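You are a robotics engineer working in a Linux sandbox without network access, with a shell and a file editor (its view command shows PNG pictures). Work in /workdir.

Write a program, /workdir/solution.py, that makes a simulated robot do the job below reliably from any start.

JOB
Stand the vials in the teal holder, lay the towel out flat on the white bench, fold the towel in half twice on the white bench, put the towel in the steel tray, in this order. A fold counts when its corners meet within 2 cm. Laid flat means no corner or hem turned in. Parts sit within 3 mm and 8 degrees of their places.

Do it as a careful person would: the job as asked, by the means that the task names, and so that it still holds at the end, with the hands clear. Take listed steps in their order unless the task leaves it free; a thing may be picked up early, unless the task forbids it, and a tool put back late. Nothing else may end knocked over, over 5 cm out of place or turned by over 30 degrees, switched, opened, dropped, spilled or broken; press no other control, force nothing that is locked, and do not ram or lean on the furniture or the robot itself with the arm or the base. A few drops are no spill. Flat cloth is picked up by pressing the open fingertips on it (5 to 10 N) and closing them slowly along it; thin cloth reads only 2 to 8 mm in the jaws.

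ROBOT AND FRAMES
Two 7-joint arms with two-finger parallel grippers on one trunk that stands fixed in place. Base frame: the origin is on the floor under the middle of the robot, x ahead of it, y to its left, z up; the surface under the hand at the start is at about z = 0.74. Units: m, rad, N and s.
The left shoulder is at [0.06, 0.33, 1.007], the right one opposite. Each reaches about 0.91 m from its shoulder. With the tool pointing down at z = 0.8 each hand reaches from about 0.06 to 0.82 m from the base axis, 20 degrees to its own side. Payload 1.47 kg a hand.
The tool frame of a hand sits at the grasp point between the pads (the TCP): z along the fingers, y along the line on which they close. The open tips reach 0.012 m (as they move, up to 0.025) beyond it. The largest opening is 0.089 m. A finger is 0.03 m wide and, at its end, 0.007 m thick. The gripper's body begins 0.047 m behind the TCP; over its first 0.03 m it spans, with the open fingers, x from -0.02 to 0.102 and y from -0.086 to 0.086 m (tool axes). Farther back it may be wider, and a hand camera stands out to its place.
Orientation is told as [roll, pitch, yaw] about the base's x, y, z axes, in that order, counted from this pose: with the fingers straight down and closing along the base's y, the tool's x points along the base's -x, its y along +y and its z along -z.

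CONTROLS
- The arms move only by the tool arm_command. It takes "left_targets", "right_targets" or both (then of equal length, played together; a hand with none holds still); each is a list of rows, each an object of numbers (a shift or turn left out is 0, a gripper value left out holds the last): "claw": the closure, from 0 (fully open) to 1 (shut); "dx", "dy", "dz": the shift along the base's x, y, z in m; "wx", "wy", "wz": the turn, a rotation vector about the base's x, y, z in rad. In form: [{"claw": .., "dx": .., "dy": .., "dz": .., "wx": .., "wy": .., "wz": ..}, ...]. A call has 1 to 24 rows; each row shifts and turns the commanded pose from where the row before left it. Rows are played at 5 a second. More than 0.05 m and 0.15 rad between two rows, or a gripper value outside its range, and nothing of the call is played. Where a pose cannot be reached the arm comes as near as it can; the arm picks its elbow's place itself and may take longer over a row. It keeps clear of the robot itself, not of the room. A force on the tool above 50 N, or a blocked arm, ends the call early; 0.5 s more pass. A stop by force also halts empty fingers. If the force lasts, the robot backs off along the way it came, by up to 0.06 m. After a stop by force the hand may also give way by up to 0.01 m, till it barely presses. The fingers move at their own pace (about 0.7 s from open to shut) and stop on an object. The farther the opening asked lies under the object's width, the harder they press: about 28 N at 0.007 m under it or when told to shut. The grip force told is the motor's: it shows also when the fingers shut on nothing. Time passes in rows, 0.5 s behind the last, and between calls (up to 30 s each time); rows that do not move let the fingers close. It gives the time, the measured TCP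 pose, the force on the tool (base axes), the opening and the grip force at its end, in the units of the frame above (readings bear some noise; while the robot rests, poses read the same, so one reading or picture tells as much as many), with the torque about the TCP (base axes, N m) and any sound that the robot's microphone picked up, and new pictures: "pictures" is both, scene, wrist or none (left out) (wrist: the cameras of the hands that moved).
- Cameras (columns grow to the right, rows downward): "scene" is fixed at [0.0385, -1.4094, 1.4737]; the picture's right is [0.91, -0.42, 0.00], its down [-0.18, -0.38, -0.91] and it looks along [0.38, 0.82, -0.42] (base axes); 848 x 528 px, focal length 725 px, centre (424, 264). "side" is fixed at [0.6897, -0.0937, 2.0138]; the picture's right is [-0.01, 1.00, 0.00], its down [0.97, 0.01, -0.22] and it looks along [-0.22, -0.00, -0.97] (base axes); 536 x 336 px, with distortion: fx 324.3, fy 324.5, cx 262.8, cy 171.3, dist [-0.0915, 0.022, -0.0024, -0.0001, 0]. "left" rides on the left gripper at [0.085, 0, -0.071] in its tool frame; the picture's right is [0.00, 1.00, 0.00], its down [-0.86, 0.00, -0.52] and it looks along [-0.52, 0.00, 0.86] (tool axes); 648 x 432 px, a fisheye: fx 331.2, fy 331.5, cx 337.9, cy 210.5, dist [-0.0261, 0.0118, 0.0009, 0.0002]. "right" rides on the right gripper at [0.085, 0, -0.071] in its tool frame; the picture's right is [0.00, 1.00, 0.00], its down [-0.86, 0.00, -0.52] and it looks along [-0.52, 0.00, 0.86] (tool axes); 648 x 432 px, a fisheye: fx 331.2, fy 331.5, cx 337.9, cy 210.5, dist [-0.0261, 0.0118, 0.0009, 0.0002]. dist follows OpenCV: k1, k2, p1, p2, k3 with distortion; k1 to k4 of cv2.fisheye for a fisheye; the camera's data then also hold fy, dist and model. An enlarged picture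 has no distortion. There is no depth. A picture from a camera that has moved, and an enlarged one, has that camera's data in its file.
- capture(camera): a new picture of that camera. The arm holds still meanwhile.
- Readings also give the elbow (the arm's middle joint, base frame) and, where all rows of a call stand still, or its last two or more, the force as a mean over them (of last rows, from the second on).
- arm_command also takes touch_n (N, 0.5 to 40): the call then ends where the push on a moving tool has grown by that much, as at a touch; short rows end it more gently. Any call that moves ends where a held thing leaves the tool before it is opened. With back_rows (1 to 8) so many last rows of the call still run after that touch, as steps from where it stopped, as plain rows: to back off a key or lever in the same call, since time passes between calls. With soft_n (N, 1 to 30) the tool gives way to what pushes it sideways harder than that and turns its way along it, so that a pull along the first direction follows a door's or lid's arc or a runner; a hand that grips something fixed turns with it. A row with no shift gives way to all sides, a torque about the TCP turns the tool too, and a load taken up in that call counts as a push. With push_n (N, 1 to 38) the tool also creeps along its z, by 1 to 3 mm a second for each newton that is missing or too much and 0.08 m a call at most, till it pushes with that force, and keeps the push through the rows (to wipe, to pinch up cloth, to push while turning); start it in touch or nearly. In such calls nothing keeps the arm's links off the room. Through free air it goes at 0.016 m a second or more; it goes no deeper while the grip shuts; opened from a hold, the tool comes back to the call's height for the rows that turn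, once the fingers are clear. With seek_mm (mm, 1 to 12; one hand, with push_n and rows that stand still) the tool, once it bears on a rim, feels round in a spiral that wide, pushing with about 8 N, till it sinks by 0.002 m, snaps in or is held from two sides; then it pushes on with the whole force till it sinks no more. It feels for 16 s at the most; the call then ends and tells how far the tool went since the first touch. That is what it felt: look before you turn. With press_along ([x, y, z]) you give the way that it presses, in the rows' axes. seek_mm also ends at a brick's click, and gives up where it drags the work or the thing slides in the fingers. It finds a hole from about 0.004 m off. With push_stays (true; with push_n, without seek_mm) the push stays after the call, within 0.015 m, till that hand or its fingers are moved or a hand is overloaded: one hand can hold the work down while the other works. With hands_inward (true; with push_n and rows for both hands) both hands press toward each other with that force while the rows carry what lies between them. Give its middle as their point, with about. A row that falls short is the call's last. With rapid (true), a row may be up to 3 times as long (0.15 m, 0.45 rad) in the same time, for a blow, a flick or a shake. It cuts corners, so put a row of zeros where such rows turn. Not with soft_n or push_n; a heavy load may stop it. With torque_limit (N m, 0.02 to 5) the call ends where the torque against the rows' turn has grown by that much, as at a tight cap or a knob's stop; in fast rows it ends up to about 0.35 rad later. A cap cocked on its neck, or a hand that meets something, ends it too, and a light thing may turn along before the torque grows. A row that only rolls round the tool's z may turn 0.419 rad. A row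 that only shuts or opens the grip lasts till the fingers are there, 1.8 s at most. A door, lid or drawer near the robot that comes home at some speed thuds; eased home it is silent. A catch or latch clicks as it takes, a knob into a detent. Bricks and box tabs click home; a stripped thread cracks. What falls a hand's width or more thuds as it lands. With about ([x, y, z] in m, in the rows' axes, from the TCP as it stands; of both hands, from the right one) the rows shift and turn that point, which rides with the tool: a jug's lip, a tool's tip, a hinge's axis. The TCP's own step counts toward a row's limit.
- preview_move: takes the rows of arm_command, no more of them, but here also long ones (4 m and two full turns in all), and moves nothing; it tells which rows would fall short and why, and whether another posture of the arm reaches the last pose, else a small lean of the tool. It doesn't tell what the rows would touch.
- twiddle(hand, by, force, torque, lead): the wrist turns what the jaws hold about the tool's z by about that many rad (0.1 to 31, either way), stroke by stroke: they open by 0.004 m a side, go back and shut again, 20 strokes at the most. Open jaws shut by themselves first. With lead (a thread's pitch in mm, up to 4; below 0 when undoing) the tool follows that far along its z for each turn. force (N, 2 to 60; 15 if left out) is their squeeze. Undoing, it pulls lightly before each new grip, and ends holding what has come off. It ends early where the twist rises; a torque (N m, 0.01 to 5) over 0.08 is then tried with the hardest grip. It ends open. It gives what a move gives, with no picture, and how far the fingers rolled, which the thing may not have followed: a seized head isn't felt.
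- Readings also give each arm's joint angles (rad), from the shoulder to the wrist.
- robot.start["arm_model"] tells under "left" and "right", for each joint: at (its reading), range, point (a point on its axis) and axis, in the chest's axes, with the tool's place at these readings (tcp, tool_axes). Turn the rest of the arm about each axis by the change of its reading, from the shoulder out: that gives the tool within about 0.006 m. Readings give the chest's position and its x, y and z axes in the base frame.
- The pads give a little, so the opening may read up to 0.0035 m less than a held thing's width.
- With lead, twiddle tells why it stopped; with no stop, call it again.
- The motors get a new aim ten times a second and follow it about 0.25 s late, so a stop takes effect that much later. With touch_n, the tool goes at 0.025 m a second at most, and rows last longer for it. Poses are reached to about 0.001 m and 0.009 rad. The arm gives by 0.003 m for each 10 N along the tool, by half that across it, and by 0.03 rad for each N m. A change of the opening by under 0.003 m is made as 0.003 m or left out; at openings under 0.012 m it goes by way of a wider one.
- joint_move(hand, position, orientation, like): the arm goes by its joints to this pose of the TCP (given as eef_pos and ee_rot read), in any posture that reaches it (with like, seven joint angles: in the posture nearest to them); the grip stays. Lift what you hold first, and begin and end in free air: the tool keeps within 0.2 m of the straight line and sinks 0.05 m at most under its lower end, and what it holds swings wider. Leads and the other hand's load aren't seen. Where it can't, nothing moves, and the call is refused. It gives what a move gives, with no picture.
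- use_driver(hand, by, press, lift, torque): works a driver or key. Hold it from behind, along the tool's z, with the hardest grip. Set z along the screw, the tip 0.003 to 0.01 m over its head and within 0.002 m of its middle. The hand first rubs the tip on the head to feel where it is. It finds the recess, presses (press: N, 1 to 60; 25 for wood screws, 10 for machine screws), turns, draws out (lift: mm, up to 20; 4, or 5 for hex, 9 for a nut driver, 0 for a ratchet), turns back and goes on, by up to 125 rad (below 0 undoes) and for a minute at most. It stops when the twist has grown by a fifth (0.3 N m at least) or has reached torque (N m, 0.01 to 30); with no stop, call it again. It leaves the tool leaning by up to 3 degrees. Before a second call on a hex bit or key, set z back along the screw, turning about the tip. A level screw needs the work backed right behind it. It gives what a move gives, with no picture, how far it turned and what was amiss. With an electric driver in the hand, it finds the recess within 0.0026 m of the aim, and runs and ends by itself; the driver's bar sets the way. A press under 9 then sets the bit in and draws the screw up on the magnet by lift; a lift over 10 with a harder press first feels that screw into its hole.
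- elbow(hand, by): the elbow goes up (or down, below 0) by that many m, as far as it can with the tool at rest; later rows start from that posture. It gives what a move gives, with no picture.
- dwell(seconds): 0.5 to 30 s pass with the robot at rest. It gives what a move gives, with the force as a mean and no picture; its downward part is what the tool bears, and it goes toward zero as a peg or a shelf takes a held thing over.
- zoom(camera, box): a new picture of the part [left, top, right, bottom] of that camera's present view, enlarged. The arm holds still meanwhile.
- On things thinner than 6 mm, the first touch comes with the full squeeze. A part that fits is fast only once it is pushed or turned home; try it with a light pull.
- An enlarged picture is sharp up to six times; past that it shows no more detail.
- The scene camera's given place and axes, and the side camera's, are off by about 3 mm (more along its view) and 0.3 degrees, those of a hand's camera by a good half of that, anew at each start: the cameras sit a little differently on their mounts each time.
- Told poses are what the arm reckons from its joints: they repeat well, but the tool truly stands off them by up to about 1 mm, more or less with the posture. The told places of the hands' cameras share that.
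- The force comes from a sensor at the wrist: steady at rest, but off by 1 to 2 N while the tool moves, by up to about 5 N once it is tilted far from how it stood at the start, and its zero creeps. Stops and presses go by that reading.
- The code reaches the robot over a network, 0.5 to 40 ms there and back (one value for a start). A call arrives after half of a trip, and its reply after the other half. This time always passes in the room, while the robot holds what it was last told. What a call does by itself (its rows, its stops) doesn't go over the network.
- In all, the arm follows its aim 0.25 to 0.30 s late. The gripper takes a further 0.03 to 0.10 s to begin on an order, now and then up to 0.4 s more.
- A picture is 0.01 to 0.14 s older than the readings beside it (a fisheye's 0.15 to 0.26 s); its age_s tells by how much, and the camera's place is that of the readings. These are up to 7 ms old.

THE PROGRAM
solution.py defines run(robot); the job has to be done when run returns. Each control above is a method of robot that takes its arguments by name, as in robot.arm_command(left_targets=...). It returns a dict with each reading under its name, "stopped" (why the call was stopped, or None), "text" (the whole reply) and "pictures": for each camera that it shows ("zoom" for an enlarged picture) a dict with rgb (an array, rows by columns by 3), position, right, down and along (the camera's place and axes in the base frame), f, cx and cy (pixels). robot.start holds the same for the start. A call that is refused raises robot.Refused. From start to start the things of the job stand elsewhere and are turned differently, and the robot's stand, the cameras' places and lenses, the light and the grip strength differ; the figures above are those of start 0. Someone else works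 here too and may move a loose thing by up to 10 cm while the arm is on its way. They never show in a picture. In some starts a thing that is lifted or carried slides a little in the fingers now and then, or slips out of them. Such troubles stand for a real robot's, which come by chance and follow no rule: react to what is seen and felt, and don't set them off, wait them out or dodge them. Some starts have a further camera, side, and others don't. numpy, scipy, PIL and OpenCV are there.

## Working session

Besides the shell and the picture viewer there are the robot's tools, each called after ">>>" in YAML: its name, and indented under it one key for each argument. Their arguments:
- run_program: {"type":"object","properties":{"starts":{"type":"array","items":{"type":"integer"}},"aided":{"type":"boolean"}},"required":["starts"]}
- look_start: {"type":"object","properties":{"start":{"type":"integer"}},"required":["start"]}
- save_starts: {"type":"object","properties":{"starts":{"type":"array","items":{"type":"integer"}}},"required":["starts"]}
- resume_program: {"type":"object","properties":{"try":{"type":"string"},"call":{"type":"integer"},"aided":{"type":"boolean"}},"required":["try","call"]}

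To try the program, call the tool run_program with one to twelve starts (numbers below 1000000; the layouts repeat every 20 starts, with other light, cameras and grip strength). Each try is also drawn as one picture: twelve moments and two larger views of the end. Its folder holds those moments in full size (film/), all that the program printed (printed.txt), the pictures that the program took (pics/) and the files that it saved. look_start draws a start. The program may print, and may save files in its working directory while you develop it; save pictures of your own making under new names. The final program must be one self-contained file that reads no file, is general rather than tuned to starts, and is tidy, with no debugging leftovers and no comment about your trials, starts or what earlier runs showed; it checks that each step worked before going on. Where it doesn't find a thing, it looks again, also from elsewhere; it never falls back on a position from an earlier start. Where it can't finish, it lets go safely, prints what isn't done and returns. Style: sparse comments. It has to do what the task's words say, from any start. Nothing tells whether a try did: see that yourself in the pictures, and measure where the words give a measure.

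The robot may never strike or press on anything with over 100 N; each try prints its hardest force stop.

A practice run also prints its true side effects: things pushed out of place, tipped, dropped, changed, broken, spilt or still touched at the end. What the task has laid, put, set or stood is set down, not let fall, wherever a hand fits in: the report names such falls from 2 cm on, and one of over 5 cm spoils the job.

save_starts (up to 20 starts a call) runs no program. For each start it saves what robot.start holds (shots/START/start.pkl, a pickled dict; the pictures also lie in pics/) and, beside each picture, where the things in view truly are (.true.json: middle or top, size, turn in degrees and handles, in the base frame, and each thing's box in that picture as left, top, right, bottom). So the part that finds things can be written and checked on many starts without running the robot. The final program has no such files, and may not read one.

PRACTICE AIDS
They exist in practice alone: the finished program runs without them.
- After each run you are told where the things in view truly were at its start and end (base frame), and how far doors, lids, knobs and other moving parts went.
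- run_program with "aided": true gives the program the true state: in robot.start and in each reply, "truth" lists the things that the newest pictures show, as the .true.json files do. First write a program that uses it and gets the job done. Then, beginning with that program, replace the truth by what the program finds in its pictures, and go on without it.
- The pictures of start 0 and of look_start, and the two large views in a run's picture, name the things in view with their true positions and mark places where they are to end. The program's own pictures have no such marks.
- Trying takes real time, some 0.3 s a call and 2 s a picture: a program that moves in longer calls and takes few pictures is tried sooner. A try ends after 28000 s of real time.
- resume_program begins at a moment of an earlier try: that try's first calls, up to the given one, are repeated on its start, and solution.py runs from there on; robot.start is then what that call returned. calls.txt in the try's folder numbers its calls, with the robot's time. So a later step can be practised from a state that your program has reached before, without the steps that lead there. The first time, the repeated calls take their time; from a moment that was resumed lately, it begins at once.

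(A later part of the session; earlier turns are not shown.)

```bash
cd /workdir && ls && wc -l src/* && cat src/a_core.py src/b_view.py
```

```text
dev
old
pics
runs
shots
solution.py
src
start0
view
  297 src/a_core.py
   93 src/b_view.py
  238 src/c_find.py
  245 src/e_job.py
  600 src/f_towel.py
 1473 total
"""Stands the vials in the holder, then spreads the towel, folds it twice and lays it in the tray."""
import itertools
from collections import namedtuple

import cv2
import numpy as np
from scipy.spatial.transform import Rotation

HANDS = ("left", "right")
SIDE = {"left": 1.0, "right": -1.0}
OTHER = {"left": "right", "right": "left"}
FINGERS_DOWN = np.diag([-1.0, 1.0, -1.0])
UP = np.array([0.0, 0.0, 1.0])
AHEAD, LEFTWARD = np.eye(2)
UPRIGHT = np.zeros(2)
FULL_OPEN = 0.089
GIVE = 0.0003
STRETCH_LIMIT = 0.632

BENCH_Z = 0.74
CLOTH_Z = BENCH_Z + 0.002
TRAVEL_Z = BENCH_Z + 0.12
LOOK_Z = BENCH_Z + 0.40
VIAL_LENGTH = 0.06
VIAL_OPEN = 0.036
VIAL_SLANT = 0.88
CAP_RADIUS = 0.007
CAP_TOP_Z = BENCH_Z + 0.064
CAP_GRIP = 0.018
LYING_Z = BENCH_Z + CAP_RADIUS
HOLDER_TOP_Z = BENCH_Z + 0.023
HOLDER_HALF = np.array([0.066, 0.018])
HOLE_RADIUS = 0.0066
RACK_HALF = np.array([0.076, 0.018])
HOLDER_TO_TRAY = 0.143
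TRAY_HALF = 0.125
TRAY_FLOOR_Z = BENCH_Z + 0.004
TRAY_RIM_Z = BENCH_Z + 0.04
TOWEL = 0.358
HANGING = TOWEL / 2 - 0.015
FOLD_SLACK = 0.011

# lean: the way the fingers point from straight down, as a level vector whose length is the angle
Pose = namedtuple("Pose", "p yaw lean width", defaults=(UPRIGHT, None))


class Failed(Exception):
    pass


class Box(namedtuple("Box", "centre axis half")):
    """A level rectangle."""

    def local(self, xy):
        return (xy - self.centre) @ np.array([self.axis, across(self.axis)]).T

    def point(self, u, v):
        return self.centre + u * self.axis + v * across(self.axis)

    def gap(self, xy):
        return (abs(self.local(xy)) - self.half).max(-1)

    def corners(self):
        return np.array([self.point(u * self.half[0], v * self.half[1]) for u, v in ((1, 1), (-1, 1), (-1, -1), (1, -1))])


def norm(v):
    return float(np.linalg.norm(v))


def unit(v):
    return np.asarray(v, float) / max(norm(v), 1e-9)


def heading(v):
    return float(np.arctan2(v[1], v[0]))


def along(angle):
    return np.array([np.cos(angle), np.sin(angle)])


def across(v):
    return np.array([-v[1], v[0]])


def turned(v, angle):
    return np.cos(angle) * v + np.sin(angle) * across(v)


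def wrap(angle, period=2 * np.pi):
    return (angle + period / 2) % period - period / 2


def at(xy, z):
    return np.array([xy[0], xy[1], z], float)


def leaning(lean):
    return Rotation.from_rotvec([lean[1], -lean[0], 0.0]).as_matrix()


def tool_axes(yaw, lean):
    return leaning(lean) @ Rotation.from_rotvec(yaw * UP).as_matrix() @ FINGERS_DOWN


def tip_reach(width):
    """How far the fingertips stand beyond the TCP; the fingers swing on 55 mm links."""
    return np.sqrt(0.055 ** 2 - (width / 2 - 0.009) ** 2) - 0.03


def tips_at(point, yaw, lean=UPRIGHT, width=0.0):
    return Pose(point - tip_reach(width) * tool_axes(yaw, lean)[:, 2], yaw, lean, width)


def tips_over(xy, height, yaw, lean, width):
    """A pose in which the lowest edge of the fingertips is that high over the bench."""
    drop = abs(tool_axes(yaw, lean)[2, :2]) @ [0.015, width / 2 + 0.004]
    return tips_at(at(xy, BENCH_Z + height + drop), yaw, lean, width)


def lower_tip_at(point, yaw, lean, width):
    """A pose, leaning across the jaws, in which the lower fingertip's lowest edge is at a point."""
    rising = at(np.cos(norm(lean)) * unit(lean), np.sin(norm(lean)))
    return tips_at(point + (width / 2 + 0.007) * rising, yaw, lean, width)


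def shoulder(hand):
    return np.array([0.06, 0.33 * SIDE[hand], 1.007])


def azimuth(hand, p):
    return heading(p[:2] - shoulder(hand)[:2])


def wrist_turn(hand, p, yaw):
    """The last joint's angle from its stop; it is free from about 0.1 to 6.2 rad."""
    return SIDE[hand] * (yaw - azimuth(hand, p))


def within_wrist(hand, p, yaw, margin=0.3):
    return azimuth(hand, p) + SIDE[hand] * np.clip(wrist_turn(hand, p, yaw), margin, 2 * np.pi - margin)


def yaw_for(hand, p, camera_side):
    """The yaw within the wrist's range that puts the hand's camera on that side."""
    return azimuth(hand, p) + SIDE[hand] * (wrist_turn(hand, p, heading(-camera_side)) % (2 * np.pi))


def stretch(hand, pose):
    """The distance from shoulder to wrist that a pose needs."""
    down = tool_axes(pose.yaw, pose.lean)[:, 2]
    flange = pose.p - 0.247 * down - shoulder(hand)
    axial = flange @ down
    return float(np.hypot(axial, norm(flange - axial * down) - 0.076))


def lean_to_reach(hand, tips, wanted=UPRIGHT):
    """A wanted lean, with as much outward lean added as the fingertips need to get to a point."""
    for angle in np.arange(0.0, 1.15, 0.02):
        lean = wanted + angle * along(azimuth(hand, tips))
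        if stretch(hand, tips_at(tips, 0.0, lean)) < STRETCH_LIMIT:
            break
    return lean


class Arms:
    """Moves both hands through absolute poses and keeps the latest readings."""

    def __init__(self, robot):
        self.robot = robot
        self.state = robot.start
        self.aim = {hand: self.measured(hand) for hand in HANDS}

    def position(self, hand):
        return np.array(self.state[hand + "_eef_pos"], float)

    def axes(self, hand):
        return Rotation.from_euler("xyz", self.state[hand + "_ee_rot"]).as_matrix() @ FINGERS_DOWN

    def tips(self, hand):
        return self.position(hand) + tip_reach(self.width(hand)) * self.axes(hand)[:, 2]

    def force(self, hand):
        return np.array(self.state[hand + "_force"], float)

    def width(self, hand):
        return self.state[hand + "_grip_width"]

    def joints(self, hand):
        return self.state[hand + "_joint angles"]

    def measured(self, hand):
        p, axes = self.position(hand), self.axes(hand)
        lean = unit(axes[:2, 2]) * np.arccos(np.clip(-axes[2, 2], -1, 1))
        yaw = heading(-leaning(lean).T @ axes[:, 0])
        wrist = azimuth(hand, p) + SIDE[hand] * (self.joints(hand)[6] + np.pi)
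        return Pose(p - GIVE * self.force(hand)[2] * UP, wrist + wrap(yaw - wrist), lean)

    def rows(self, paths, step):
        """Cuts paths of equally many poses into rows that the hands play together."""
        rows = {hand: [] for hand in paths}
        last = {hand: self.aim[hand] for hand in paths}
        for goals in zip(*paths.values()):
            legs = [(last[hand], goal) for hand, goal in zip(paths, goals)]
            turn = 0.145 if any(norm(b.p - a.p) + norm(a.lean) + norm(b.lean) for a, b in legs) else 0.41
            need = max(max(norm(b.p - a.p) / step, (abs(b.yaw - a.yaw) + norm(b.lean - a.lean)) / turn) for a, b in legs)
            count = max(1, int(np.ceil(need - 1e-6)))
            for hand, (a, b) in zip(paths, legs):
                axes = [tool_axes(a.yaw + t * (b.yaw - a.yaw), a.lean + t * (b.lean - a.lean))
                        for t in np.linspace(0, 1, count + 1)]
                for old, new in zip(axes, axes[1:]):
                    values = np.r_[(b.p - a.p) / count, Rotation.from_matrix(new @ old.T).as_rotvec()]
                    rows[hand].append(dict(zip(("dx", "dy", "dz", "wx", "wy", "wz"), map(float, values))))
                if b.width is not None:
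                    rows[hand][-count]["claw"] = float(np.clip(1 - b.width / FULL_OPEN, 0, 1))
                last[hand] = b
        return rows

    def go(self, paths, step=0.045, **options):
        """Plays a pose or a list of poses for each hand; tells whether they were played to the end."""
        paths = {hand: [path] if isinstance(path, Pose) else path for hand, path in paths.items()}
        rows = self.rows(paths, step)
        for i in range(0, len(next(iter(rows.values()))), 24):
            targets = {hand + "_targets": r[i:i + 24] for hand, r in rows.items()}
            self.state = self.robot.arm_command(**targets, **options)
            cut = bool(self.state["stopped"]) or "out of reach" in self.state["text"]
            if cut:
                break
        for hand, path in paths.items():
            lost = cut or "push_n" in options or norm(path[-1].p - self.position(hand)) > 0.012
            self.aim[hand] = self.measured(hand) if lost else path[-1]._replace(width=None)
        return not cut

    def shifted(self, hand, by=(0, 0, 0), width=None):
        return self.aim[hand]._replace(p=self.aim[hand].p + by, width=width)

    def swing(self, hand, pose, bends=None):
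        """Goes by the joints, to a plain posture; the shoulder joints drift against each other otherwise."""
        upper, elbow, wrist = bends or (0.0, *self.joints(hand)[3:6:2])
        like = [-SIDE[hand] * azimuth(hand, pose.p), upper, 0.0, elbow, 0.0, wrist, wrist_turn(hand, pose.p, pose.yaw) - np.pi]
        angles = Rotation.from_matrix(tool_axes(pose.yaw, pose.lean) @ FINGERS_DOWN).as_euler("xyz")
        try:
            self.state = self.robot.joint_move(hand=hand, position=pose.p.tolist(), orientation=angles.tolist(),
                                               like=[float(q) for q in like])
        except self.robot.Refused:
            return
        self.aim[hand] = self.measured(hand)

    def travel(self, hand, poses, step=0.045):
        """Goes through poses in free air; if a joint runs into its stop, ends by way of a plain posture."""
        goal = poses[-1]
        if not self.go({hand: poses + [goal]}, step) and not self.state["stopped"]:
            self.rise(goal.p[2] + 0.1, [hand])
            self.swing(hand, goal._replace(p=goal.p + 0.1 * UP))
            self.go({hand: [goal, goal]}, step)
        return norm(self.position(hand) - goal.p) < 0.008

    def rise(self, z, hands=HANDS):
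        low = [hand for hand in hands if self.aim[hand].p[2] < z - 0.01]
        if low:
            self.go({hand: self.shifted(hand, (z - self.aim[hand].p[2]) * UP) for hand in low})

    def roll(self, yaws):
        """Makes the larger part of a long turn on the spot, where the wrist is quickest."""
        paths = {}
        for hand, yaw in yaws.items():
            aim = self.aim[hand]._replace(lean=UPRIGHT)
            yaw = within_wrist(hand, aim.p, yaw, 0.7)
            if abs(yaw - aim.yaw) > 1.2:
                paths[hand] = [aim, aim._replace(yaw=yaw)]
        if paths:
            self.go(paths)

    def park(self, poses):
        """Takes empty hands up to poses high over the bench and well apart."""
        self.rise(TRAVEL_Z, list(poses))
        far = {hand: pose for hand, pose in poses.items() if abs(pose.yaw - self.aim[hand].yaw) > 2.0}
        if far:
            self.go({hand: pose._replace(lean=UPRIGHT, yaw=self.aim[hand].yaw + azimuth(hand, pose.p) - azimuth(hand, self.aim[hand].p))
                     if hand in far else pose for hand, pose in poses.items()})
            self.roll({hand: pose.yaw for hand, pose in far.items()})
        self.go({hand: [pose, pose] for hand, pose in poses.items()})
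        for hand, pose in poses.items():
            if abs(self.joints(hand)[2]) > 0.9 or norm(self.aim[hand].p - pose.p) > 0.02:
                self.swing(hand, pose)

    def sync(self, hands=HANDS):
        """Reckons the next move from where the hands are, not from where they were sent."""
        for hand in hands:
            self.aim[hand] = self.measured(hand)

    def look(self, camera):
        return View(self.robot.capture(camera=camera)["pictures"][camera])

    def zoom(self, camera, box):
        return View(self.robot.zoom(camera=camera, box=[int(v) for v in box])["pictures"]["zoom"])


class View:
    """A picture with its camera model and its pixels sorted by colour."""

    def __init__(self, picture):
        self.origin = np.array(picture["position"], float)
        self.axes = np.array([picture[k] for k in ("right", "down", "along")], float)
        self.focal = np.array([picture["f"], picture.get("fy", picture["f"])], float)
        self.centre = np.array([picture["cx"], picture["cy"]], float)
        self.model = picture.get("model")
        self.dist = np.array(picture.get("dist", np.zeros(5)), float)

        rgb = cv2.GaussianBlur(np.asarray(picture["rgb"], np.float32), (0, 0), 0.7)
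        pixels = rgb[::4, ::4].reshape(-1, 3)
        grey = pixels[(pixels.min(1) > 0.72 * pixels.max(1)) & (pixels.min(1) > 60)]
        white = np.median(grey[grey.sum(1) >= np.median(grey.sum(1))], 0) if len(grey) > 50 else 190.0
        rgb /= white
        r, g, b = np.log(rgb + 0.06).transpose(2, 0, 1)
        hue = np.degrees(np.arctan2(b - g, g - r))
        chroma = np.hypot(b - g, g - r)
        self.level = rgb.mean(2)
        self.violet = np.maximum(np.minimum(r, b) - g, 0.0)
        self.green = (chroma > 0.15) & (hue > -42) & (hue < -3) & (rgb[..., 1] > 0.05)
        self.teal = (chroma > 0.2) & (hue > 1) & (hue < 30)
        self.purple = (chroma > 0.27) & (hue > 95) & (hue < 135)
        self.grey = chroma < 0.15
        black = cv2.medianBlur(np.uint8(self.grey & (self.level < 0.3)), 5) > 0
        self.clear = ~grown(shrunk(black, 4), 8)
        self.clear[int(0.92 * len(rgb)):] = False

    def project(self, points):
        c = (np.asarray(points, float) - self.origin) @ self.axes.T
        xy = c[..., :2] / np.maximum(c[..., 2:], 1e-4)
        r2 = (xy ** 2).sum(-1, keepdims=True)
        k = self.dist
        if self.model == "fisheye":
            r = np.sqrt(r2) + 1e-9
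            t = np.arctan(r)
            xy = xy * t * np.polyval([k[3], k[2], k[1], k[0], 1.0], t * t) / r
        elif self.model:
            r2 = np.minimum(r2, 2.0)
            shear = 2 * (xy @ [k[3], k[2]])[..., None]
            xy = xy * (np.polyval([k[4], k[1], k[0], 1.0], r2) + shear) + r2 * [k[3], k[2]]
        return xy * self.focal + self.centre

    def rays(self, pixels):
        xy = ((np.asarray(pixels, float) - self.centre) / self.focal).reshape(-1, 1, 2)
        if self.model == "fisheye":
            xy = cv2.fisheye.undistortPoints(xy, np.eye(3), self.dist)
        elif self.model:
            xy = cv2.undistortPoints(xy, np.eye(3), self.dist)
        rays = np.c_[xy[:, 0], np.ones(len(xy))] @ self.axes
        rays /= np.linalg.norm(rays, axis=1, keepdims=True)
        return rays.reshape(np.shape(pixels)[:-1] + (3,))

    def on_plane(self, pixels, z):
        rays = self.rays(pixels)
        return self.origin[:2] + rays[..., :2] * (z - self.origin[2]) / np.minimum(rays[..., 2:], -1e-3)

    def sample(self, image, xy, z, outside=0.0):
        """An image's values at a grid of level points."""
        points = np.concatenate([xy, np.full(xy.shape[:-1] + (1,), z)], -1)
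        pixels = np.clip(self.project(points), -9, 9999).astype(np.float32)
        return cv2.remap(image.astype(np.float32), pixels, None, cv2.INTER_LINEAR, borderValue=outside)

    def outlines(self, mask, z):
        """The outlines of a mask's patches, cast on a level plane, the largest first."""
        contours = cv2.findContours(mask.astype(np.uint8), cv2.RETR_EXTERNAL, cv2.CHAIN_APPROX_NONE)[0]
        cast = [self.on_plane(c[:, 0], z) for c in contours if len(c) > 5]
        return sorted((o for o in cast if in_work_area(o.mean(0))), key=area, reverse=True)


def grown(mask, cells):
    return cv2.dilate(np.uint8(mask), np.ones((2 * cells + 1,) * 2, np.uint8)) > 0


def shrunk(mask, cells):
    return ~grown(~mask, cells)


def in_work_area(xy):
    return 0.12 < xy[0] < 0.95 and abs(xy[1]) < 0.75


def area(outline):
    return cv2.contourArea(np.float32(outline))


def grid(centre, axis, half, cell):
    """Level points round a centre; the first index runs along the axis, the second across it."""
    u, v = (np.arange(-round(h / cell), round(h / cell) + 1) * cell for h in half)
    return centre + u[:, None, None] * axis + v[None, :, None] * across(axis)
```

```bash
cd /workdir && cat src/c_find.py
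```

```text
def box_round(points):
    centre, size, angle = cv2.minAreaRect(np.float32(points))
    axis, half = along(np.radians(angle)), np.array(size) / 2
    return Box(np.array(centre), axis, half) if half[0] > half[1] else Box(np.array(centre), across(axis), half[::-1])


def nearest(points, target, within=np.inf):
    best = min(points, key=lambda p: norm(p - target), default=None)
    return best if best is not None and norm(best - target) < within else None


def steepest(views, xy):
    return min(views, key=lambda view: norm(view.origin[:2] - xy) / (view.origin[2] - BENCH_Z))


def find_caps(view, top_z=CAP_TOP_Z):
    """The axes of the vials, if they are upright. A cap's far edge belongs to its top, its near edge to its side."""
    caps = []
    for outline in view.outlines(view.purple, top_z):
        away = unit(outline.mean(0) - view.origin[:2])
        u, v = outline @ away, outline @ across(away)
        radius = np.ptp(v) / 2
        if 0.6 * CAP_RADIUS < radius < 1.8 * CAP_RADIUS and np.ptp(u) > 1.2 * CAP_RADIUS:
            caps.append((u.max() - radius) * away + (v.min() + radius) * across(away))
    return caps


def find_fallen(views, near):
    """A cap that two views show at the bench's height, and the way from it to the vial's foot."""
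    def tint(way):
        body = grid(cap + 0.035 * way, way, (0.018, 0.005), 0.001)
        return sum(view.sample(np.minimum(view.violet, 0.08), body, LYING_Z).mean() for view in views)

    cells = grid(near, AHEAD, (0.09, 0.09), 0.001)
    core = cells[shrunk(np.minimum(*(view.sample(view.purple, cells, LYING_Z) for view in views)) > 0.5, 3)]
    if len(core) < 25:
        return None
    cap = np.median(core, 0)
    return cap, max(map(along, np.arange(0.0, 2 * np.pi, 0.04)), key=tint)


def find_holder(view):
    for outline in view.outlines(view.teal, HOLDER_TOP_Z):
        cells = grid(box_round(outline).centre, along(0.0), (0.1, 0.1), 0.001)
        solid = np.minimum(view.sample(view.teal, cells, HOLDER_TOP_Z), view.sample(view.teal, cells, BENCH_Z + 0.008)) > 0.5
        if solid.sum() > 2000:
            box = box_round(cells[solid])
            if (abs(box.half - HOLDER_HALF) < 0.009).all():
                return box._replace(half=HOLDER_HALF)
    return None


def find_holes(view, near, half=0.09, cell=0.0005):
    """The holder's empty holes: rings that are darker inside than outside all the way round."""
    cells = grid(near, along(0.0), (half, half), cell)
    shade = np.log(view.sample(view.level, cells, HOLDER_TOP_Z) + 0.03)
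    teal = view.sample(view.teal, cells, HOLDER_TOP_Z)
    offsets = grid(np.zeros(2), along(0.0), (0.012, 0.012), cell)
    radius = np.linalg.norm(offsets, axis=2)

    def ring(image, inner, outer):
        kernel = np.float32((radius >= inner) & (radius < outer))
        return cv2.filter2D(image, -1, kernel / kernel.sum())

    shade = np.maximum(shade, ring(shade, 0.008, 0.011) - 0.3)
    score = ring(shade, HOLE_RADIUS, HOLE_RADIUS + 0.002) - ring(shade, HOLE_RADIUS - 0.002, HOLE_RADIUS)
    score[(ring(teal, 0.008, 0.011) < 0.85) | (ring(teal, 0.0, HOLE_RADIUS) < 0.3)] = 0
    peaks = (score > 0.1) & (score == cv2.dilate(score, np.ones((41, 41), np.uint8)))
    return list(cells[peaks])


def find_tray(view, holder, known):
    """The tray hangs on one of the holder's long sides: the one where three rims show."""
    def rims(tray):
        contrast = []
        for out in (tray.axis, across(tray.axis), -across(tray.axis)):
            strip = grid(tray.centre + TRAY_HALF * out, out, (0.02, 0.09), 0.001)
            contrast.append(np.median(np.ptp(view.sample(view.level, strip, TRAY_RIM_Z - 0.01), axis=0)))
        floor = grid(tray.centre, tray.axis, (0.09, 0.09), 0.01)
        return np.minimum(contrast, 0.2).sum() * view.sample(view.grey, floor, TRAY_FLOOR_Z).mean()

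    sides = across(holder.axis), -across(holder.axis)
    trays = [Box(holder.centre + HOLDER_TO_TRAY * side, side, np.full(2, TRAY_HALF)) for side in sides]
    return max(trays, key=(lambda tray: tray.axis @ known.axis) if known else rims)


CELL = 0.002
PLAN = grid(np.array([0.56, 0.0]), along(0.0), (0.44, 0.72), CELL)
Corner = namedtuple("Corner", "p out angle")
Strip = namedtuple("Strip", "near far spare")


def on_plan(image, xy):
    index = np.clip(np.rint((xy - PLAN[0, 0]) / CELL).astype(int), 0, np.array(image.shape) - 1)
    return image[index[..., 0], index[..., 1]]


def mosaic(views, masks, z):
    """Masks of several views on one plan of the bench, and which part of the plan was seen."""
    total = weight = 0.0
    for view, mask in zip(views, masks):
        cast = view.sample(np.dstack([mask & view.clear, view.clear]), PLAN, z)
        nearness = (((PLAN - view.origin[:2]) ** 2).sum(2) + 0.05) ** -3
        total, weight = total + nearness * cast[..., 0], weight + nearness * cast[..., 1]
    return total > 0.5 * weight, weight > 0


class Cloth:
    """The towel's outline from above, anticlockwise."""

    def __init__(self, outline, whole):
        self.outline, self.whole = outline, whole
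        self.box = box_round(outline)
        self.share = area(outline) / TOWEL ** 2
        self.quad = self.fit_quad()
        self.sides = np.linalg.norm(np.roll(self.quad, -1, 0) - self.quad, axis=1)
        self.missing = np.array([np.linalg.norm(outline - p, axis=1).min() for p in self.quad])

    def fit_quad(self):
        """The corners in which lines through the four edges meet."""
        corners, lines = self.box.corners(), []
        self.ragged = 0.0
        for a, b in zip(corners, np.roll(corners, -1, 0)):
            u, v = Box(a, unit(b - a), None).local(self.outline).T
            edge = (abs(u / norm(b - a) - 0.5) < 0.38) & (v < 0.5 * self.box.half.min())
            slope, offset = np.polyfit(u[edge], v[edge], 1) if edge.sum() > 9 else (0.0, 0.0)
            self.ragged = max(self.ragged, np.max(abs(v - slope * u - offset)[edge], initial=0.0))
            normal = across(unit(b - a)) - np.clip(slope, -0.4, 0.4) * unit(b - a)
            lines.append(np.r_[normal, normal @ a + offset])
        pairs = np.stack([np.roll(lines, 1, 0), lines], 1)
        return np.linalg.solve(pairs[..., :2], pairs[..., 2:])[..., 0]

    def misfit(self, length, width):
        """How far the outline is from a rectangle of that size."""
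        sides = min(abs(self.sides - size * 2).max() for size in ([length, width], [width, length]))
        return max(sides, self.ragged, self.missing.max() - 0.004)

    def edge(self, out):
        """The two ends of the edge that faces that way."""
        i = np.argmax((self.quad + np.roll(self.quad, -1, 0)) @ out)
        return self.quad[i], self.quad[(i + 1) % 4]

    def tip(self, corner, out):
        """A corner of the quad, moved along a direction to where the cloth really ends."""
        offsets = self.outline - corner
        return corner + np.max(offsets[np.linalg.norm(offsets, axis=1) < 0.025] @ out, initial=-0.01) * out

    def corners(self):
        """The outline's sharp outer points."""
        before, after = (np.roll(self.outline, k, 0) - self.outline for k in (13, -13))
        angles = (np.arctan2(before[:, 1], before[:, 0]) - np.arctan2(after[:, 1], after[:, 0])) % (2 * np.pi)
        found = []
        for i in np.argsort(angles):
            if angles[i] > 2.6:
                break
            if all(norm(self.outline[i] - c.p) > 0.035 for c in found):
                body = self.outline[np.linalg.norm(self.outline - self.outline[i], axis=1) < 0.045]
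                found.append(Corner(self.outline[i], unit(self.outline[i] - body.mean(0)), angles[i]))
        return found


def find_towel(views, z=CLOTH_Z):
    green, seen = mosaic(views, [view.green for view in views], z)
    green = cv2.medianBlur(np.uint8(shrunk(grown(green, 1), 1)), 3)
    contour = max(cv2.findContours(green, cv2.RETR_EXTERNAL, cv2.CHAIN_APPROX_NONE)[0], key=cv2.contourArea, default=None)
    if contour is None or cv2.contourArea(contour) * CELL ** 2 < 0.06 * TOWEL ** 2:
        return None
    outline = PLAN[contour[:, 0, 1], contour[:, 0, 0]]
    if cv2.contourArea(np.float32(outline), True) < 0:
        outline = outline[::-1]
    tangents = np.roll(outline, -2, 0) - np.roll(outline, 2, 0)
    outline = outline + tangents[:, ::-1] * [0.15, -0.15]
    return Cloth(outline, on_plan(shrunk(seen, 3), outline).mean() > 0.98)


def find_clutter(views):
    """Where the plan shows anything but bare bench top or towel: things, edges, the seam to the next bench."""
    def marked(view):
        level = np.uint8(np.clip(view.level * 170, 0, 255))
        marks = ~view.grey | (view.level < 0.4) | (level < 0.85 * cv2.medianBlur(level, 15))
        return grown(marks, 1) & ~grown(shrunk(view.green, 2) | ~view.clear, 16)

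    clutter, seen = mosaic(views, [marked(view) for view in views], BENCH_Z)
    return clutter | ~seen


def find_edge(view, middle, out, half_length, reach=0.035):
    """How far beyond a point the towel ends along a direction; None if its edge does not show there."""
    strip = grid(middle, out, (reach, half_length), 0.0005)
    green, clear = np.moveaxis(view.sample(np.dstack([view.green, view.clear]), strip, CLOTH_Z), 2, 0)
    balance = np.cumsum((2 * green - 1) * clear, axis=0)
    shows = (balance.max(0) > 10) & (balance.max(0) - balance[-1] > 4)
    return np.median(balance.argmax(0)[shows] + 1) * 0.0005 - reach if shows.mean() > 0.5 else None


def find_corner(view, corner, out, outer, close=0.03):
    """A corner seen from close by, where the edges facing out and outer meet; the second is measured that close to it."""
    for way, back, span in ((out, outer, 0.03), (outer, out, close)):
        shift = find_edge(view, corner - span * back, way, span / 2)
        if shift is None:
            return None
        corner = corner + shift * way
    return corner


def find_strip(view, middle, way):
    """The towel folded once, with its crease on the right; the crease's near end may be hidden."""
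    left = across(way)
    near, far, crease = corners = [find_corner(view, middle + TOWEL / 2 * u + TOWEL / 4 * v, u, v)
                                   for u, v in ((-way, left), (way, left), (way, -left))]
    print('strip', corners)
    if any(corner is None for corner in corners):
        return None
    spare = norm(far - crease) - TOWEL / 2
    return Strip(near, far, max(spare - 0.002, 0.0)) if max(abs(norm(far - near) - TOWEL), abs(spare)) < FOLD_SLACK else None


def find_middle(view, middle, outer):
    """The middle of a full-length edge seen from close by; None if the edge has moved along itself."""
    ends = [find_edge(view, middle - 0.02 * outer + TOWEL / 2 * way, way, 0.012) for way in (across(outer), -across(outer))]
    depth = find_edge(view, middle, outer, 0.03)
    print('middle', ends, depth)
    ends = [end for end in ends if end is not None]
    if depth is None or not ends or not -0.02 < max(ends) < 0.013:
        return None
    return middle + depth * outer


def find_tip(view, tip, out):
    cells = grid(tip, out, (0.03, 0.02), 0.001)
    points = cells[shrunk(view.sample(view.green, cells, CLOTH_Z + 0.003) > 0.5, 1)]
    if len(points) < 60:
        return None
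    depth = (points - tip) @ out
    end = points[depth > depth.max() - 0.015].mean(0)
    return end + (depth.max() + 0.002 - (end - tip) @ out) * out if depth.max() < 0.025 else None
```

```bash
cd /workdir && cat src/e_job.py; cat dev/main_all.py dev/main.py dev/build.sh
```

```text
class Bench:
    """What the hands' cameras have seen of the workplace."""

    def __init__(self, arms):
        self.arms = arms
        self.views = []
        self.holder = self.tray = self.rack = self.clutter = None

    @staticmethod
    def lookout(hand, xy):
        p = at(xy, LOOK_Z)
        yaw = SIDE[hand] * max(0.0, SIDE[hand] * azimuth(hand, p) + 0.3)
        return Pose(p, yaw, -0.15 * along(yaw), 0.016)

    def surveys(self):
        """Yields both hands' views from one lookout after another."""
        for x, y in ((0.30, 0.22), (0.48, 0.16), (0.42, 0.45)):
            self.arms.park({hand: self.lookout(hand, (x, SIDE[hand] * y)) for hand in HANDS})
            self.views = [self.arms.look(hand) for hand in HANDS]
            self.note_holder(self.views)
            yield self.views

    def stand_aside(self, hand):
        self.arms.park({hand: self.lookout(hand, (0.38, SIDE[hand] * 0.62))})

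    def note_holder(self, views):
        found = {view: find_holder(view) for view in views}
        views = [view for view in views if found[view]]
        if views:
            view = steepest(views, found[views[0]].centre)
            self.holder, self.tray = found[view], find_tray(view, found[view], self.tray)
        return bool(views)

    def furniture(self):
        return [box for box in (self.tray, self.holder, self.rack) if box]

    def clearance(self, *obstacles):
        """For each point of the plan, half the side of the largest free square round it."""
        blocked = find_clutter(self.views) if self.clutter is None else self.clutter.copy()
        for box in self.furniture() + list(obstacles):
            blocked |= box.gap(PLAN) < 0
        return cv2.distanceTransform(np.uint8(~blocked), cv2.DIST_C, 3) * CELL

    def free_spot(self, room, near, *obstacles):
        score = 4 * np.minimum(self.clearance(*obstacles), room) - np.linalg.norm(PLAN - near, axis=2)
        return PLAN.reshape(-1, 2)[score.argmax()]


def hand_for(points):
    return min(HANDS, key=lambda hand: max(norm(p - shoulder(hand)[:2]) for p in points))


class Vials:
    """Takes the vials to the holder one by one."""

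    def __init__(self, arms, bench):
        self.arms, self.bench = arms, bench
        self.total = 0
        self.housed = []
        self.foot = None

    def run(self):
        for _ in range(9):
            loose, holes = self.take_stock()
            print('stock', loose, holes, len(self.housed))
            if len(self.housed) >= max(self.total, 1) and not (loose and holes):
                return
            if not loose or not holes:
                raise Failed("the holder shows no free hole" if loose else "a vial is nowhere to be seen")
            if any(self.bench.rack.gap(cap) > 0 and self.stand_up(cap) for cap in loose):
                continue
            loose.sort(key=lambda cap: norm(cap - self.bench.holder.centre))
            holes.sort(key=lambda hole: -norm(hole - loose[0]))
            hand = hand_for(loose + holes)
            self.bench.stand_aside(OTHER[hand])
            for i, (cap, hole) in enumerate(zip(loose, holes)):
                foot_z = self.clear_height(cap, hole, loose[i + 1:] + self.housed)
                if not (self.pick(hand, cap, foot_z) and self.place(hand, hole, foot_z)):
                    self.put_down(hand)
                    break
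        raise Failed("the vials would not all go into the holder")

    def take_stock(self):
        """The vials outside the holder, and its free holes."""
        bench = self.bench
        for views in bench.surveys():
            if bench.holder is None:
                continue
            seen = sorted(((norm(cap - view.origin[:2]), cap) for view in views for cap in find_caps(view)), key=lambda s: s[0])
            caps = []
            for _, cap in seen:
                if nearest(caps, cap, 0.03) is None:
                    caps.append(cap)
            loose = [cap for cap in caps if bench.holder.gap(cap) > -0.005]
            self.housed = [cap for cap in caps if bench.holder.gap(cap) <= -0.005]
            holes = find_holes(steepest(views, bench.holder.centre), bench.holder.centre)
            if caps and bool(loose) == bool(holes) and len(caps) >= self.total:
                break
        if bench.holder is None:
            raise Failed("the teal holder is nowhere to be seen")
        if bench.rack is None and loose:
            bench.rack = Box(np.mean(loose, 0), box_round(loose).axis if len(loose) > 1 else LEFTWARD, RACK_HALF)
        self.total = self.total or len(caps)
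        return loose, holes

    def clear_height(self, start, end, caps):
        """How high the vial's foot has to travel to pass over what is on the way."""
        way = Box((start + end) / 2, unit(end - start), np.array([norm(end - start) / 2, 0.03]))
        cells = grid(*way, 0.005)
        towel = any(view.sample(view.green, cells, TRAY_RIM_Z).mean() > 0.003 for view in self.bench.views)
        return CAP_TOP_Z + 0.03 if towel or any(way.gap(cap) < 0 for cap in caps) else TRAY_RIM_Z + 0.012

    def free_spot(self):
        cloth = find_towel(self.bench.views)
        return self.bench.free_spot(0.15, [0.43, 0.0], *([cloth.box] if cloth else []))

    def holding(self, hand):
        return 0.008 < self.arms.width(hand) < 0.018 and self.arms.state[hand + "_grip_force"] > 4

    def foot_at(self, xy, z, yaw, lean):
        return Pose(at(xy, z) - tool_axes(yaw, lean) @ self.foot, yaw, lean)

    def grasp(self, hand, foot):
        """Shuts the jaws and notes where the vial's foot is in the tool's frame."""
        arms = self.arms
        arms.go({hand: arms.shifted(hand, width=0.0)})
        self.foot = arms.axes(hand).T @ (foot - arms.position(hand)) * [1, 0, 1]
        return self.holding(hand)

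    def release(self, hand):
        self.arms.go({hand: self.arms.shifted(hand, width=VIAL_OPEN)})
        self.arms.go({hand: self.arms.shifted(hand, 0.06 * UP)}, step=0.02)

    def pick(self, hand, cap, foot_z):
        arms, bench = self.arms, self.bench
        top = CAP_TOP_Z if min(bench.rack.gap(cap), bench.tray.gap(cap)) < 0 else BENCH_Z + VIAL_LENGTH
        side = bench.rack.axis * np.sign(bench.rack.axis @ (cap - shoulder(hand)[:2]))
        yaw = yaw_for(hand, cap, side)
        for lean in np.arange(0.0, 0.6, 0.05)[:, None] * side:
            hover = tips_at(at(cap, top + 0.05), yaw, lean, VIAL_OPEN)
            if stretch(hand, hover) < STRETCH_LIMIT:
                break
        if not arms.travel(hand, [hover._replace(p=hover.p - at(0.04 * side, -0.03)), hover]):
            return False
        cap = nearest(find_caps(arms.look(hand), top), cap, 0.02)
        print('cap', cap, lean)
        if cap is None:
            return False
        arms.sync([hand])
        arms.go({hand: [tips_at(at(cap + 0.01 * lean, z), yaw, lean, 2 * CAP_RADIUS)._replace(width=VIAL_OPEN)
                        for z in (top + 0.015, top - CAP_GRIP)]}, step=0.02)
        if self.grasp(hand, at(cap, top - VIAL_LENGTH)):
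            arms.go({hand: arms.shifted(hand, (foot_z - top + VIAL_LENGTH) * UP)}, step=0.012)
        return self.holding(hand)

    def place(self, hand, hole, foot_z):
        """Sights the hole from just beyond it; if the holder has moved, backs off for a wider view."""
        arms, held = self.arms, self.arms.aim[hand]
        yaw = min((yaw_for(hand, hole, s * self.bench.holder.axis) for s in (1, -1)), key=lambda y: abs(y - held.yaw))
        lean, past = turned(held.lean, yaw - held.yaw), 0.02
        for _ in range(4):
            hover = self.foot_at(hole + past * along(yaw), foot_z, yaw, lean)
            arms.rise(hover.p[2], [hand])
            if not (arms.travel(hand, [hover], 0.035) and self.holding(hand)):
                break
            found = nearest(find_holes(arms.look(hand), hole, 0.13), hole)
            print('hole', found)
            if found is not None and past > 0 and norm(found - hole) < 0.015:
                return self.insert(hand, self.foot_at(found, CAP_TOP_Z - VIAL_LENGTH, yaw, lean))
            hole, past = (hole, -0.08) if found is None else (found, 0.02)
            foot_z = CAP_TOP_Z + 0.015
        return False

    def insert(self, hand, seat):
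        def above(height):
            return seat._replace(p=seat.p + height * UP)

        def short():
            return arms.position(hand)[2] - seat.p[2]

        arms = self.arms
        arms.sync([hand])
        if not arms.travel(hand, [above(short()), above(0.036)], 0.02):
            return False
        arms.sync([hand])
        for _ in range(3):
            arms.go({hand: [above(min(0.03, short())), above(0.001)]}, step=0.003, touch_n=5.0)
            print('short', arms.position(hand) - seat.p)
            if short() < 0.008:
                break
        else:
            arms.go({hand: [arms.aim[hand]] * 2}, push_n=6.0, seek_mm=5.0, press_along=[0, 0, -1])
        if short() > 0.014:
            return False
        self.release(hand)
        return True

    def put_down(self, hand):
        """Stands a vial that is still in the hand on the bench."""
        arms = self.arms
        if self.holding(hand):
            spot, (_, yaw, lean, _) = self.free_spot(), arms.aim[hand]
            hover = self.foot_at(spot, CAP_TOP_Z + 0.03, yaw, lean)
            arms.rise(hover.p[2], [hand])
            arms.travel(hand, [hover, self.foot_at(spot, BENCH_Z + 0.02, yaw, lean)], 0.03)
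            arms.sync([hand])
            arms.go({hand: self.foot_at(spot, BENCH_Z - 0.004, yaw, lean)}, step=0.002, touch_n=2.5)
        self.release(hand)

    def stand_up(self, near):
        """If the vial there has fallen, lays it where there is room, takes it aslant and tips it upright."""
        def over(cap, way, height, slant=0.0, width=None):
            return tips_over(cap, height, yaw_for(hand, cap, way), slant * way, 2 * CAP_RADIUS)._replace(width=width)

        arms, spot = self.arms, self.free_spot()
        hand = hand_for([near, spot])
        self.bench.stand_aside(OTHER[hand])
        views = []
        for shift in (0.08, -0.04):
            arms.park({hand: over(near + shift * AHEAD, SIDE[hand] * LEFTWARD, 0.15, width=0.026)})
            views.append(arms.look(hand))
        fallen = find_fallen(views, near)
        print('fallen', fallen)
        if fallen is None:
            return False
        arms.roll({hand: over(*fallen, 0.1).yaw})
        arms.travel(hand, [over(*fallen, 0.12), over(*fallen, 0.07)])
        arms.sync([hand])
        arms.go({hand: [over(*fallen, 0.05), over(*fallen, 0.001)]}, step=0.005, touch_n=5.0)
        if self.grasp(hand, at(fallen[0], BENCH_Z)):
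            way = SIDE[hand] * across(along(azimuth(hand, spot)))
            arms.rise(TRAVEL_Z + 0.02, [hand])
            arms.roll({hand: over(spot, way, 0.1).yaw})
            if arms.travel(hand, [over(spot, way, 0.11), over(spot, way, 0.012)], 0.03) and self.holding(hand):
                arms.sync([hand])
                arms.go({hand: over(spot, way, 0.001)}, step=0.003)
                arms.go({hand: arms.shifted(hand, width=0.022)})
                arms.go({hand: [over(spot + 0.012 * slant * way, way, 0.003, slant) for slant in np.linspace(0.0, VIAL_SLANT, 8)]})
                arms.go({hand: over(spot + 0.012 * way, way, 0.0, VIAL_SLANT)}, step=0.001, touch_n=3.0)
                if self.grasp(hand, at(spot + (VIAL_LENGTH - 0.008) * way, LYING_Z - 0.002)):
                    arms.go({hand: [over(spot, way, 0.03, VIAL_SLANT), over(spot, way, 0.13, VIAL_SLANT - 1.53)]}, step=0.02)
        self.put_down(hand)
        return True

def run(robot):
    global PEEK, VARIANT, FOLD_SLACK, CYCLES, ONCE
    PEEK = ('lying',); CYCLES = 5; ONCE = True
    np.set_printoptions(precision=4, suppress=True, legacy='1.25')
    FOLD_SLACK = 0.02
    r = Spy(robot); a = Arms(r); b = Bench(a); r.limit = 2400
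    fold, once = Towel.fold_again, Towel.fold_once
    def fold_again(self):
        global PEEK
        PEEK = ('scooped', 'raised', 'lying'); return fold(self)
    def fold_once(self):
        peek(self, 'lying'); return once(self)
    Towel.fold_again, Towel.fold_once = fold_again, fold_once
    try:
        Vials(a, b).run()
        Towel(a, b).run()
        print('DONE')
    except Failed as e:
        print('FAILED', e)
    except Exception:
        import traceback; print('FAILED crash', traceback.format_exc())
    print('real', _time.time() - r.t0)

def run(robot):
    np.set_printoptions(precision=4, suppress=True, legacy='1.25')
    r = Spy(robot); a = Arms(r); b = Bench(a); v = Vials(a, b)
    if RACK: b.rack = Box(np.array(RACK), LEFTWARD, RACK_HALF); v.total = 3
    try:
        v.run(); say('vials done')
    except Failed as e:
        say('FAILED', e)
#!/bin/bash
# build.sh [main file]  -> solution.py with the logging wrapper
cd /workdir; cat src/[a-y]_*.py dev/dbg.py ${1:-dev/main.py} > solution.py; python3 dev/lint.py
```

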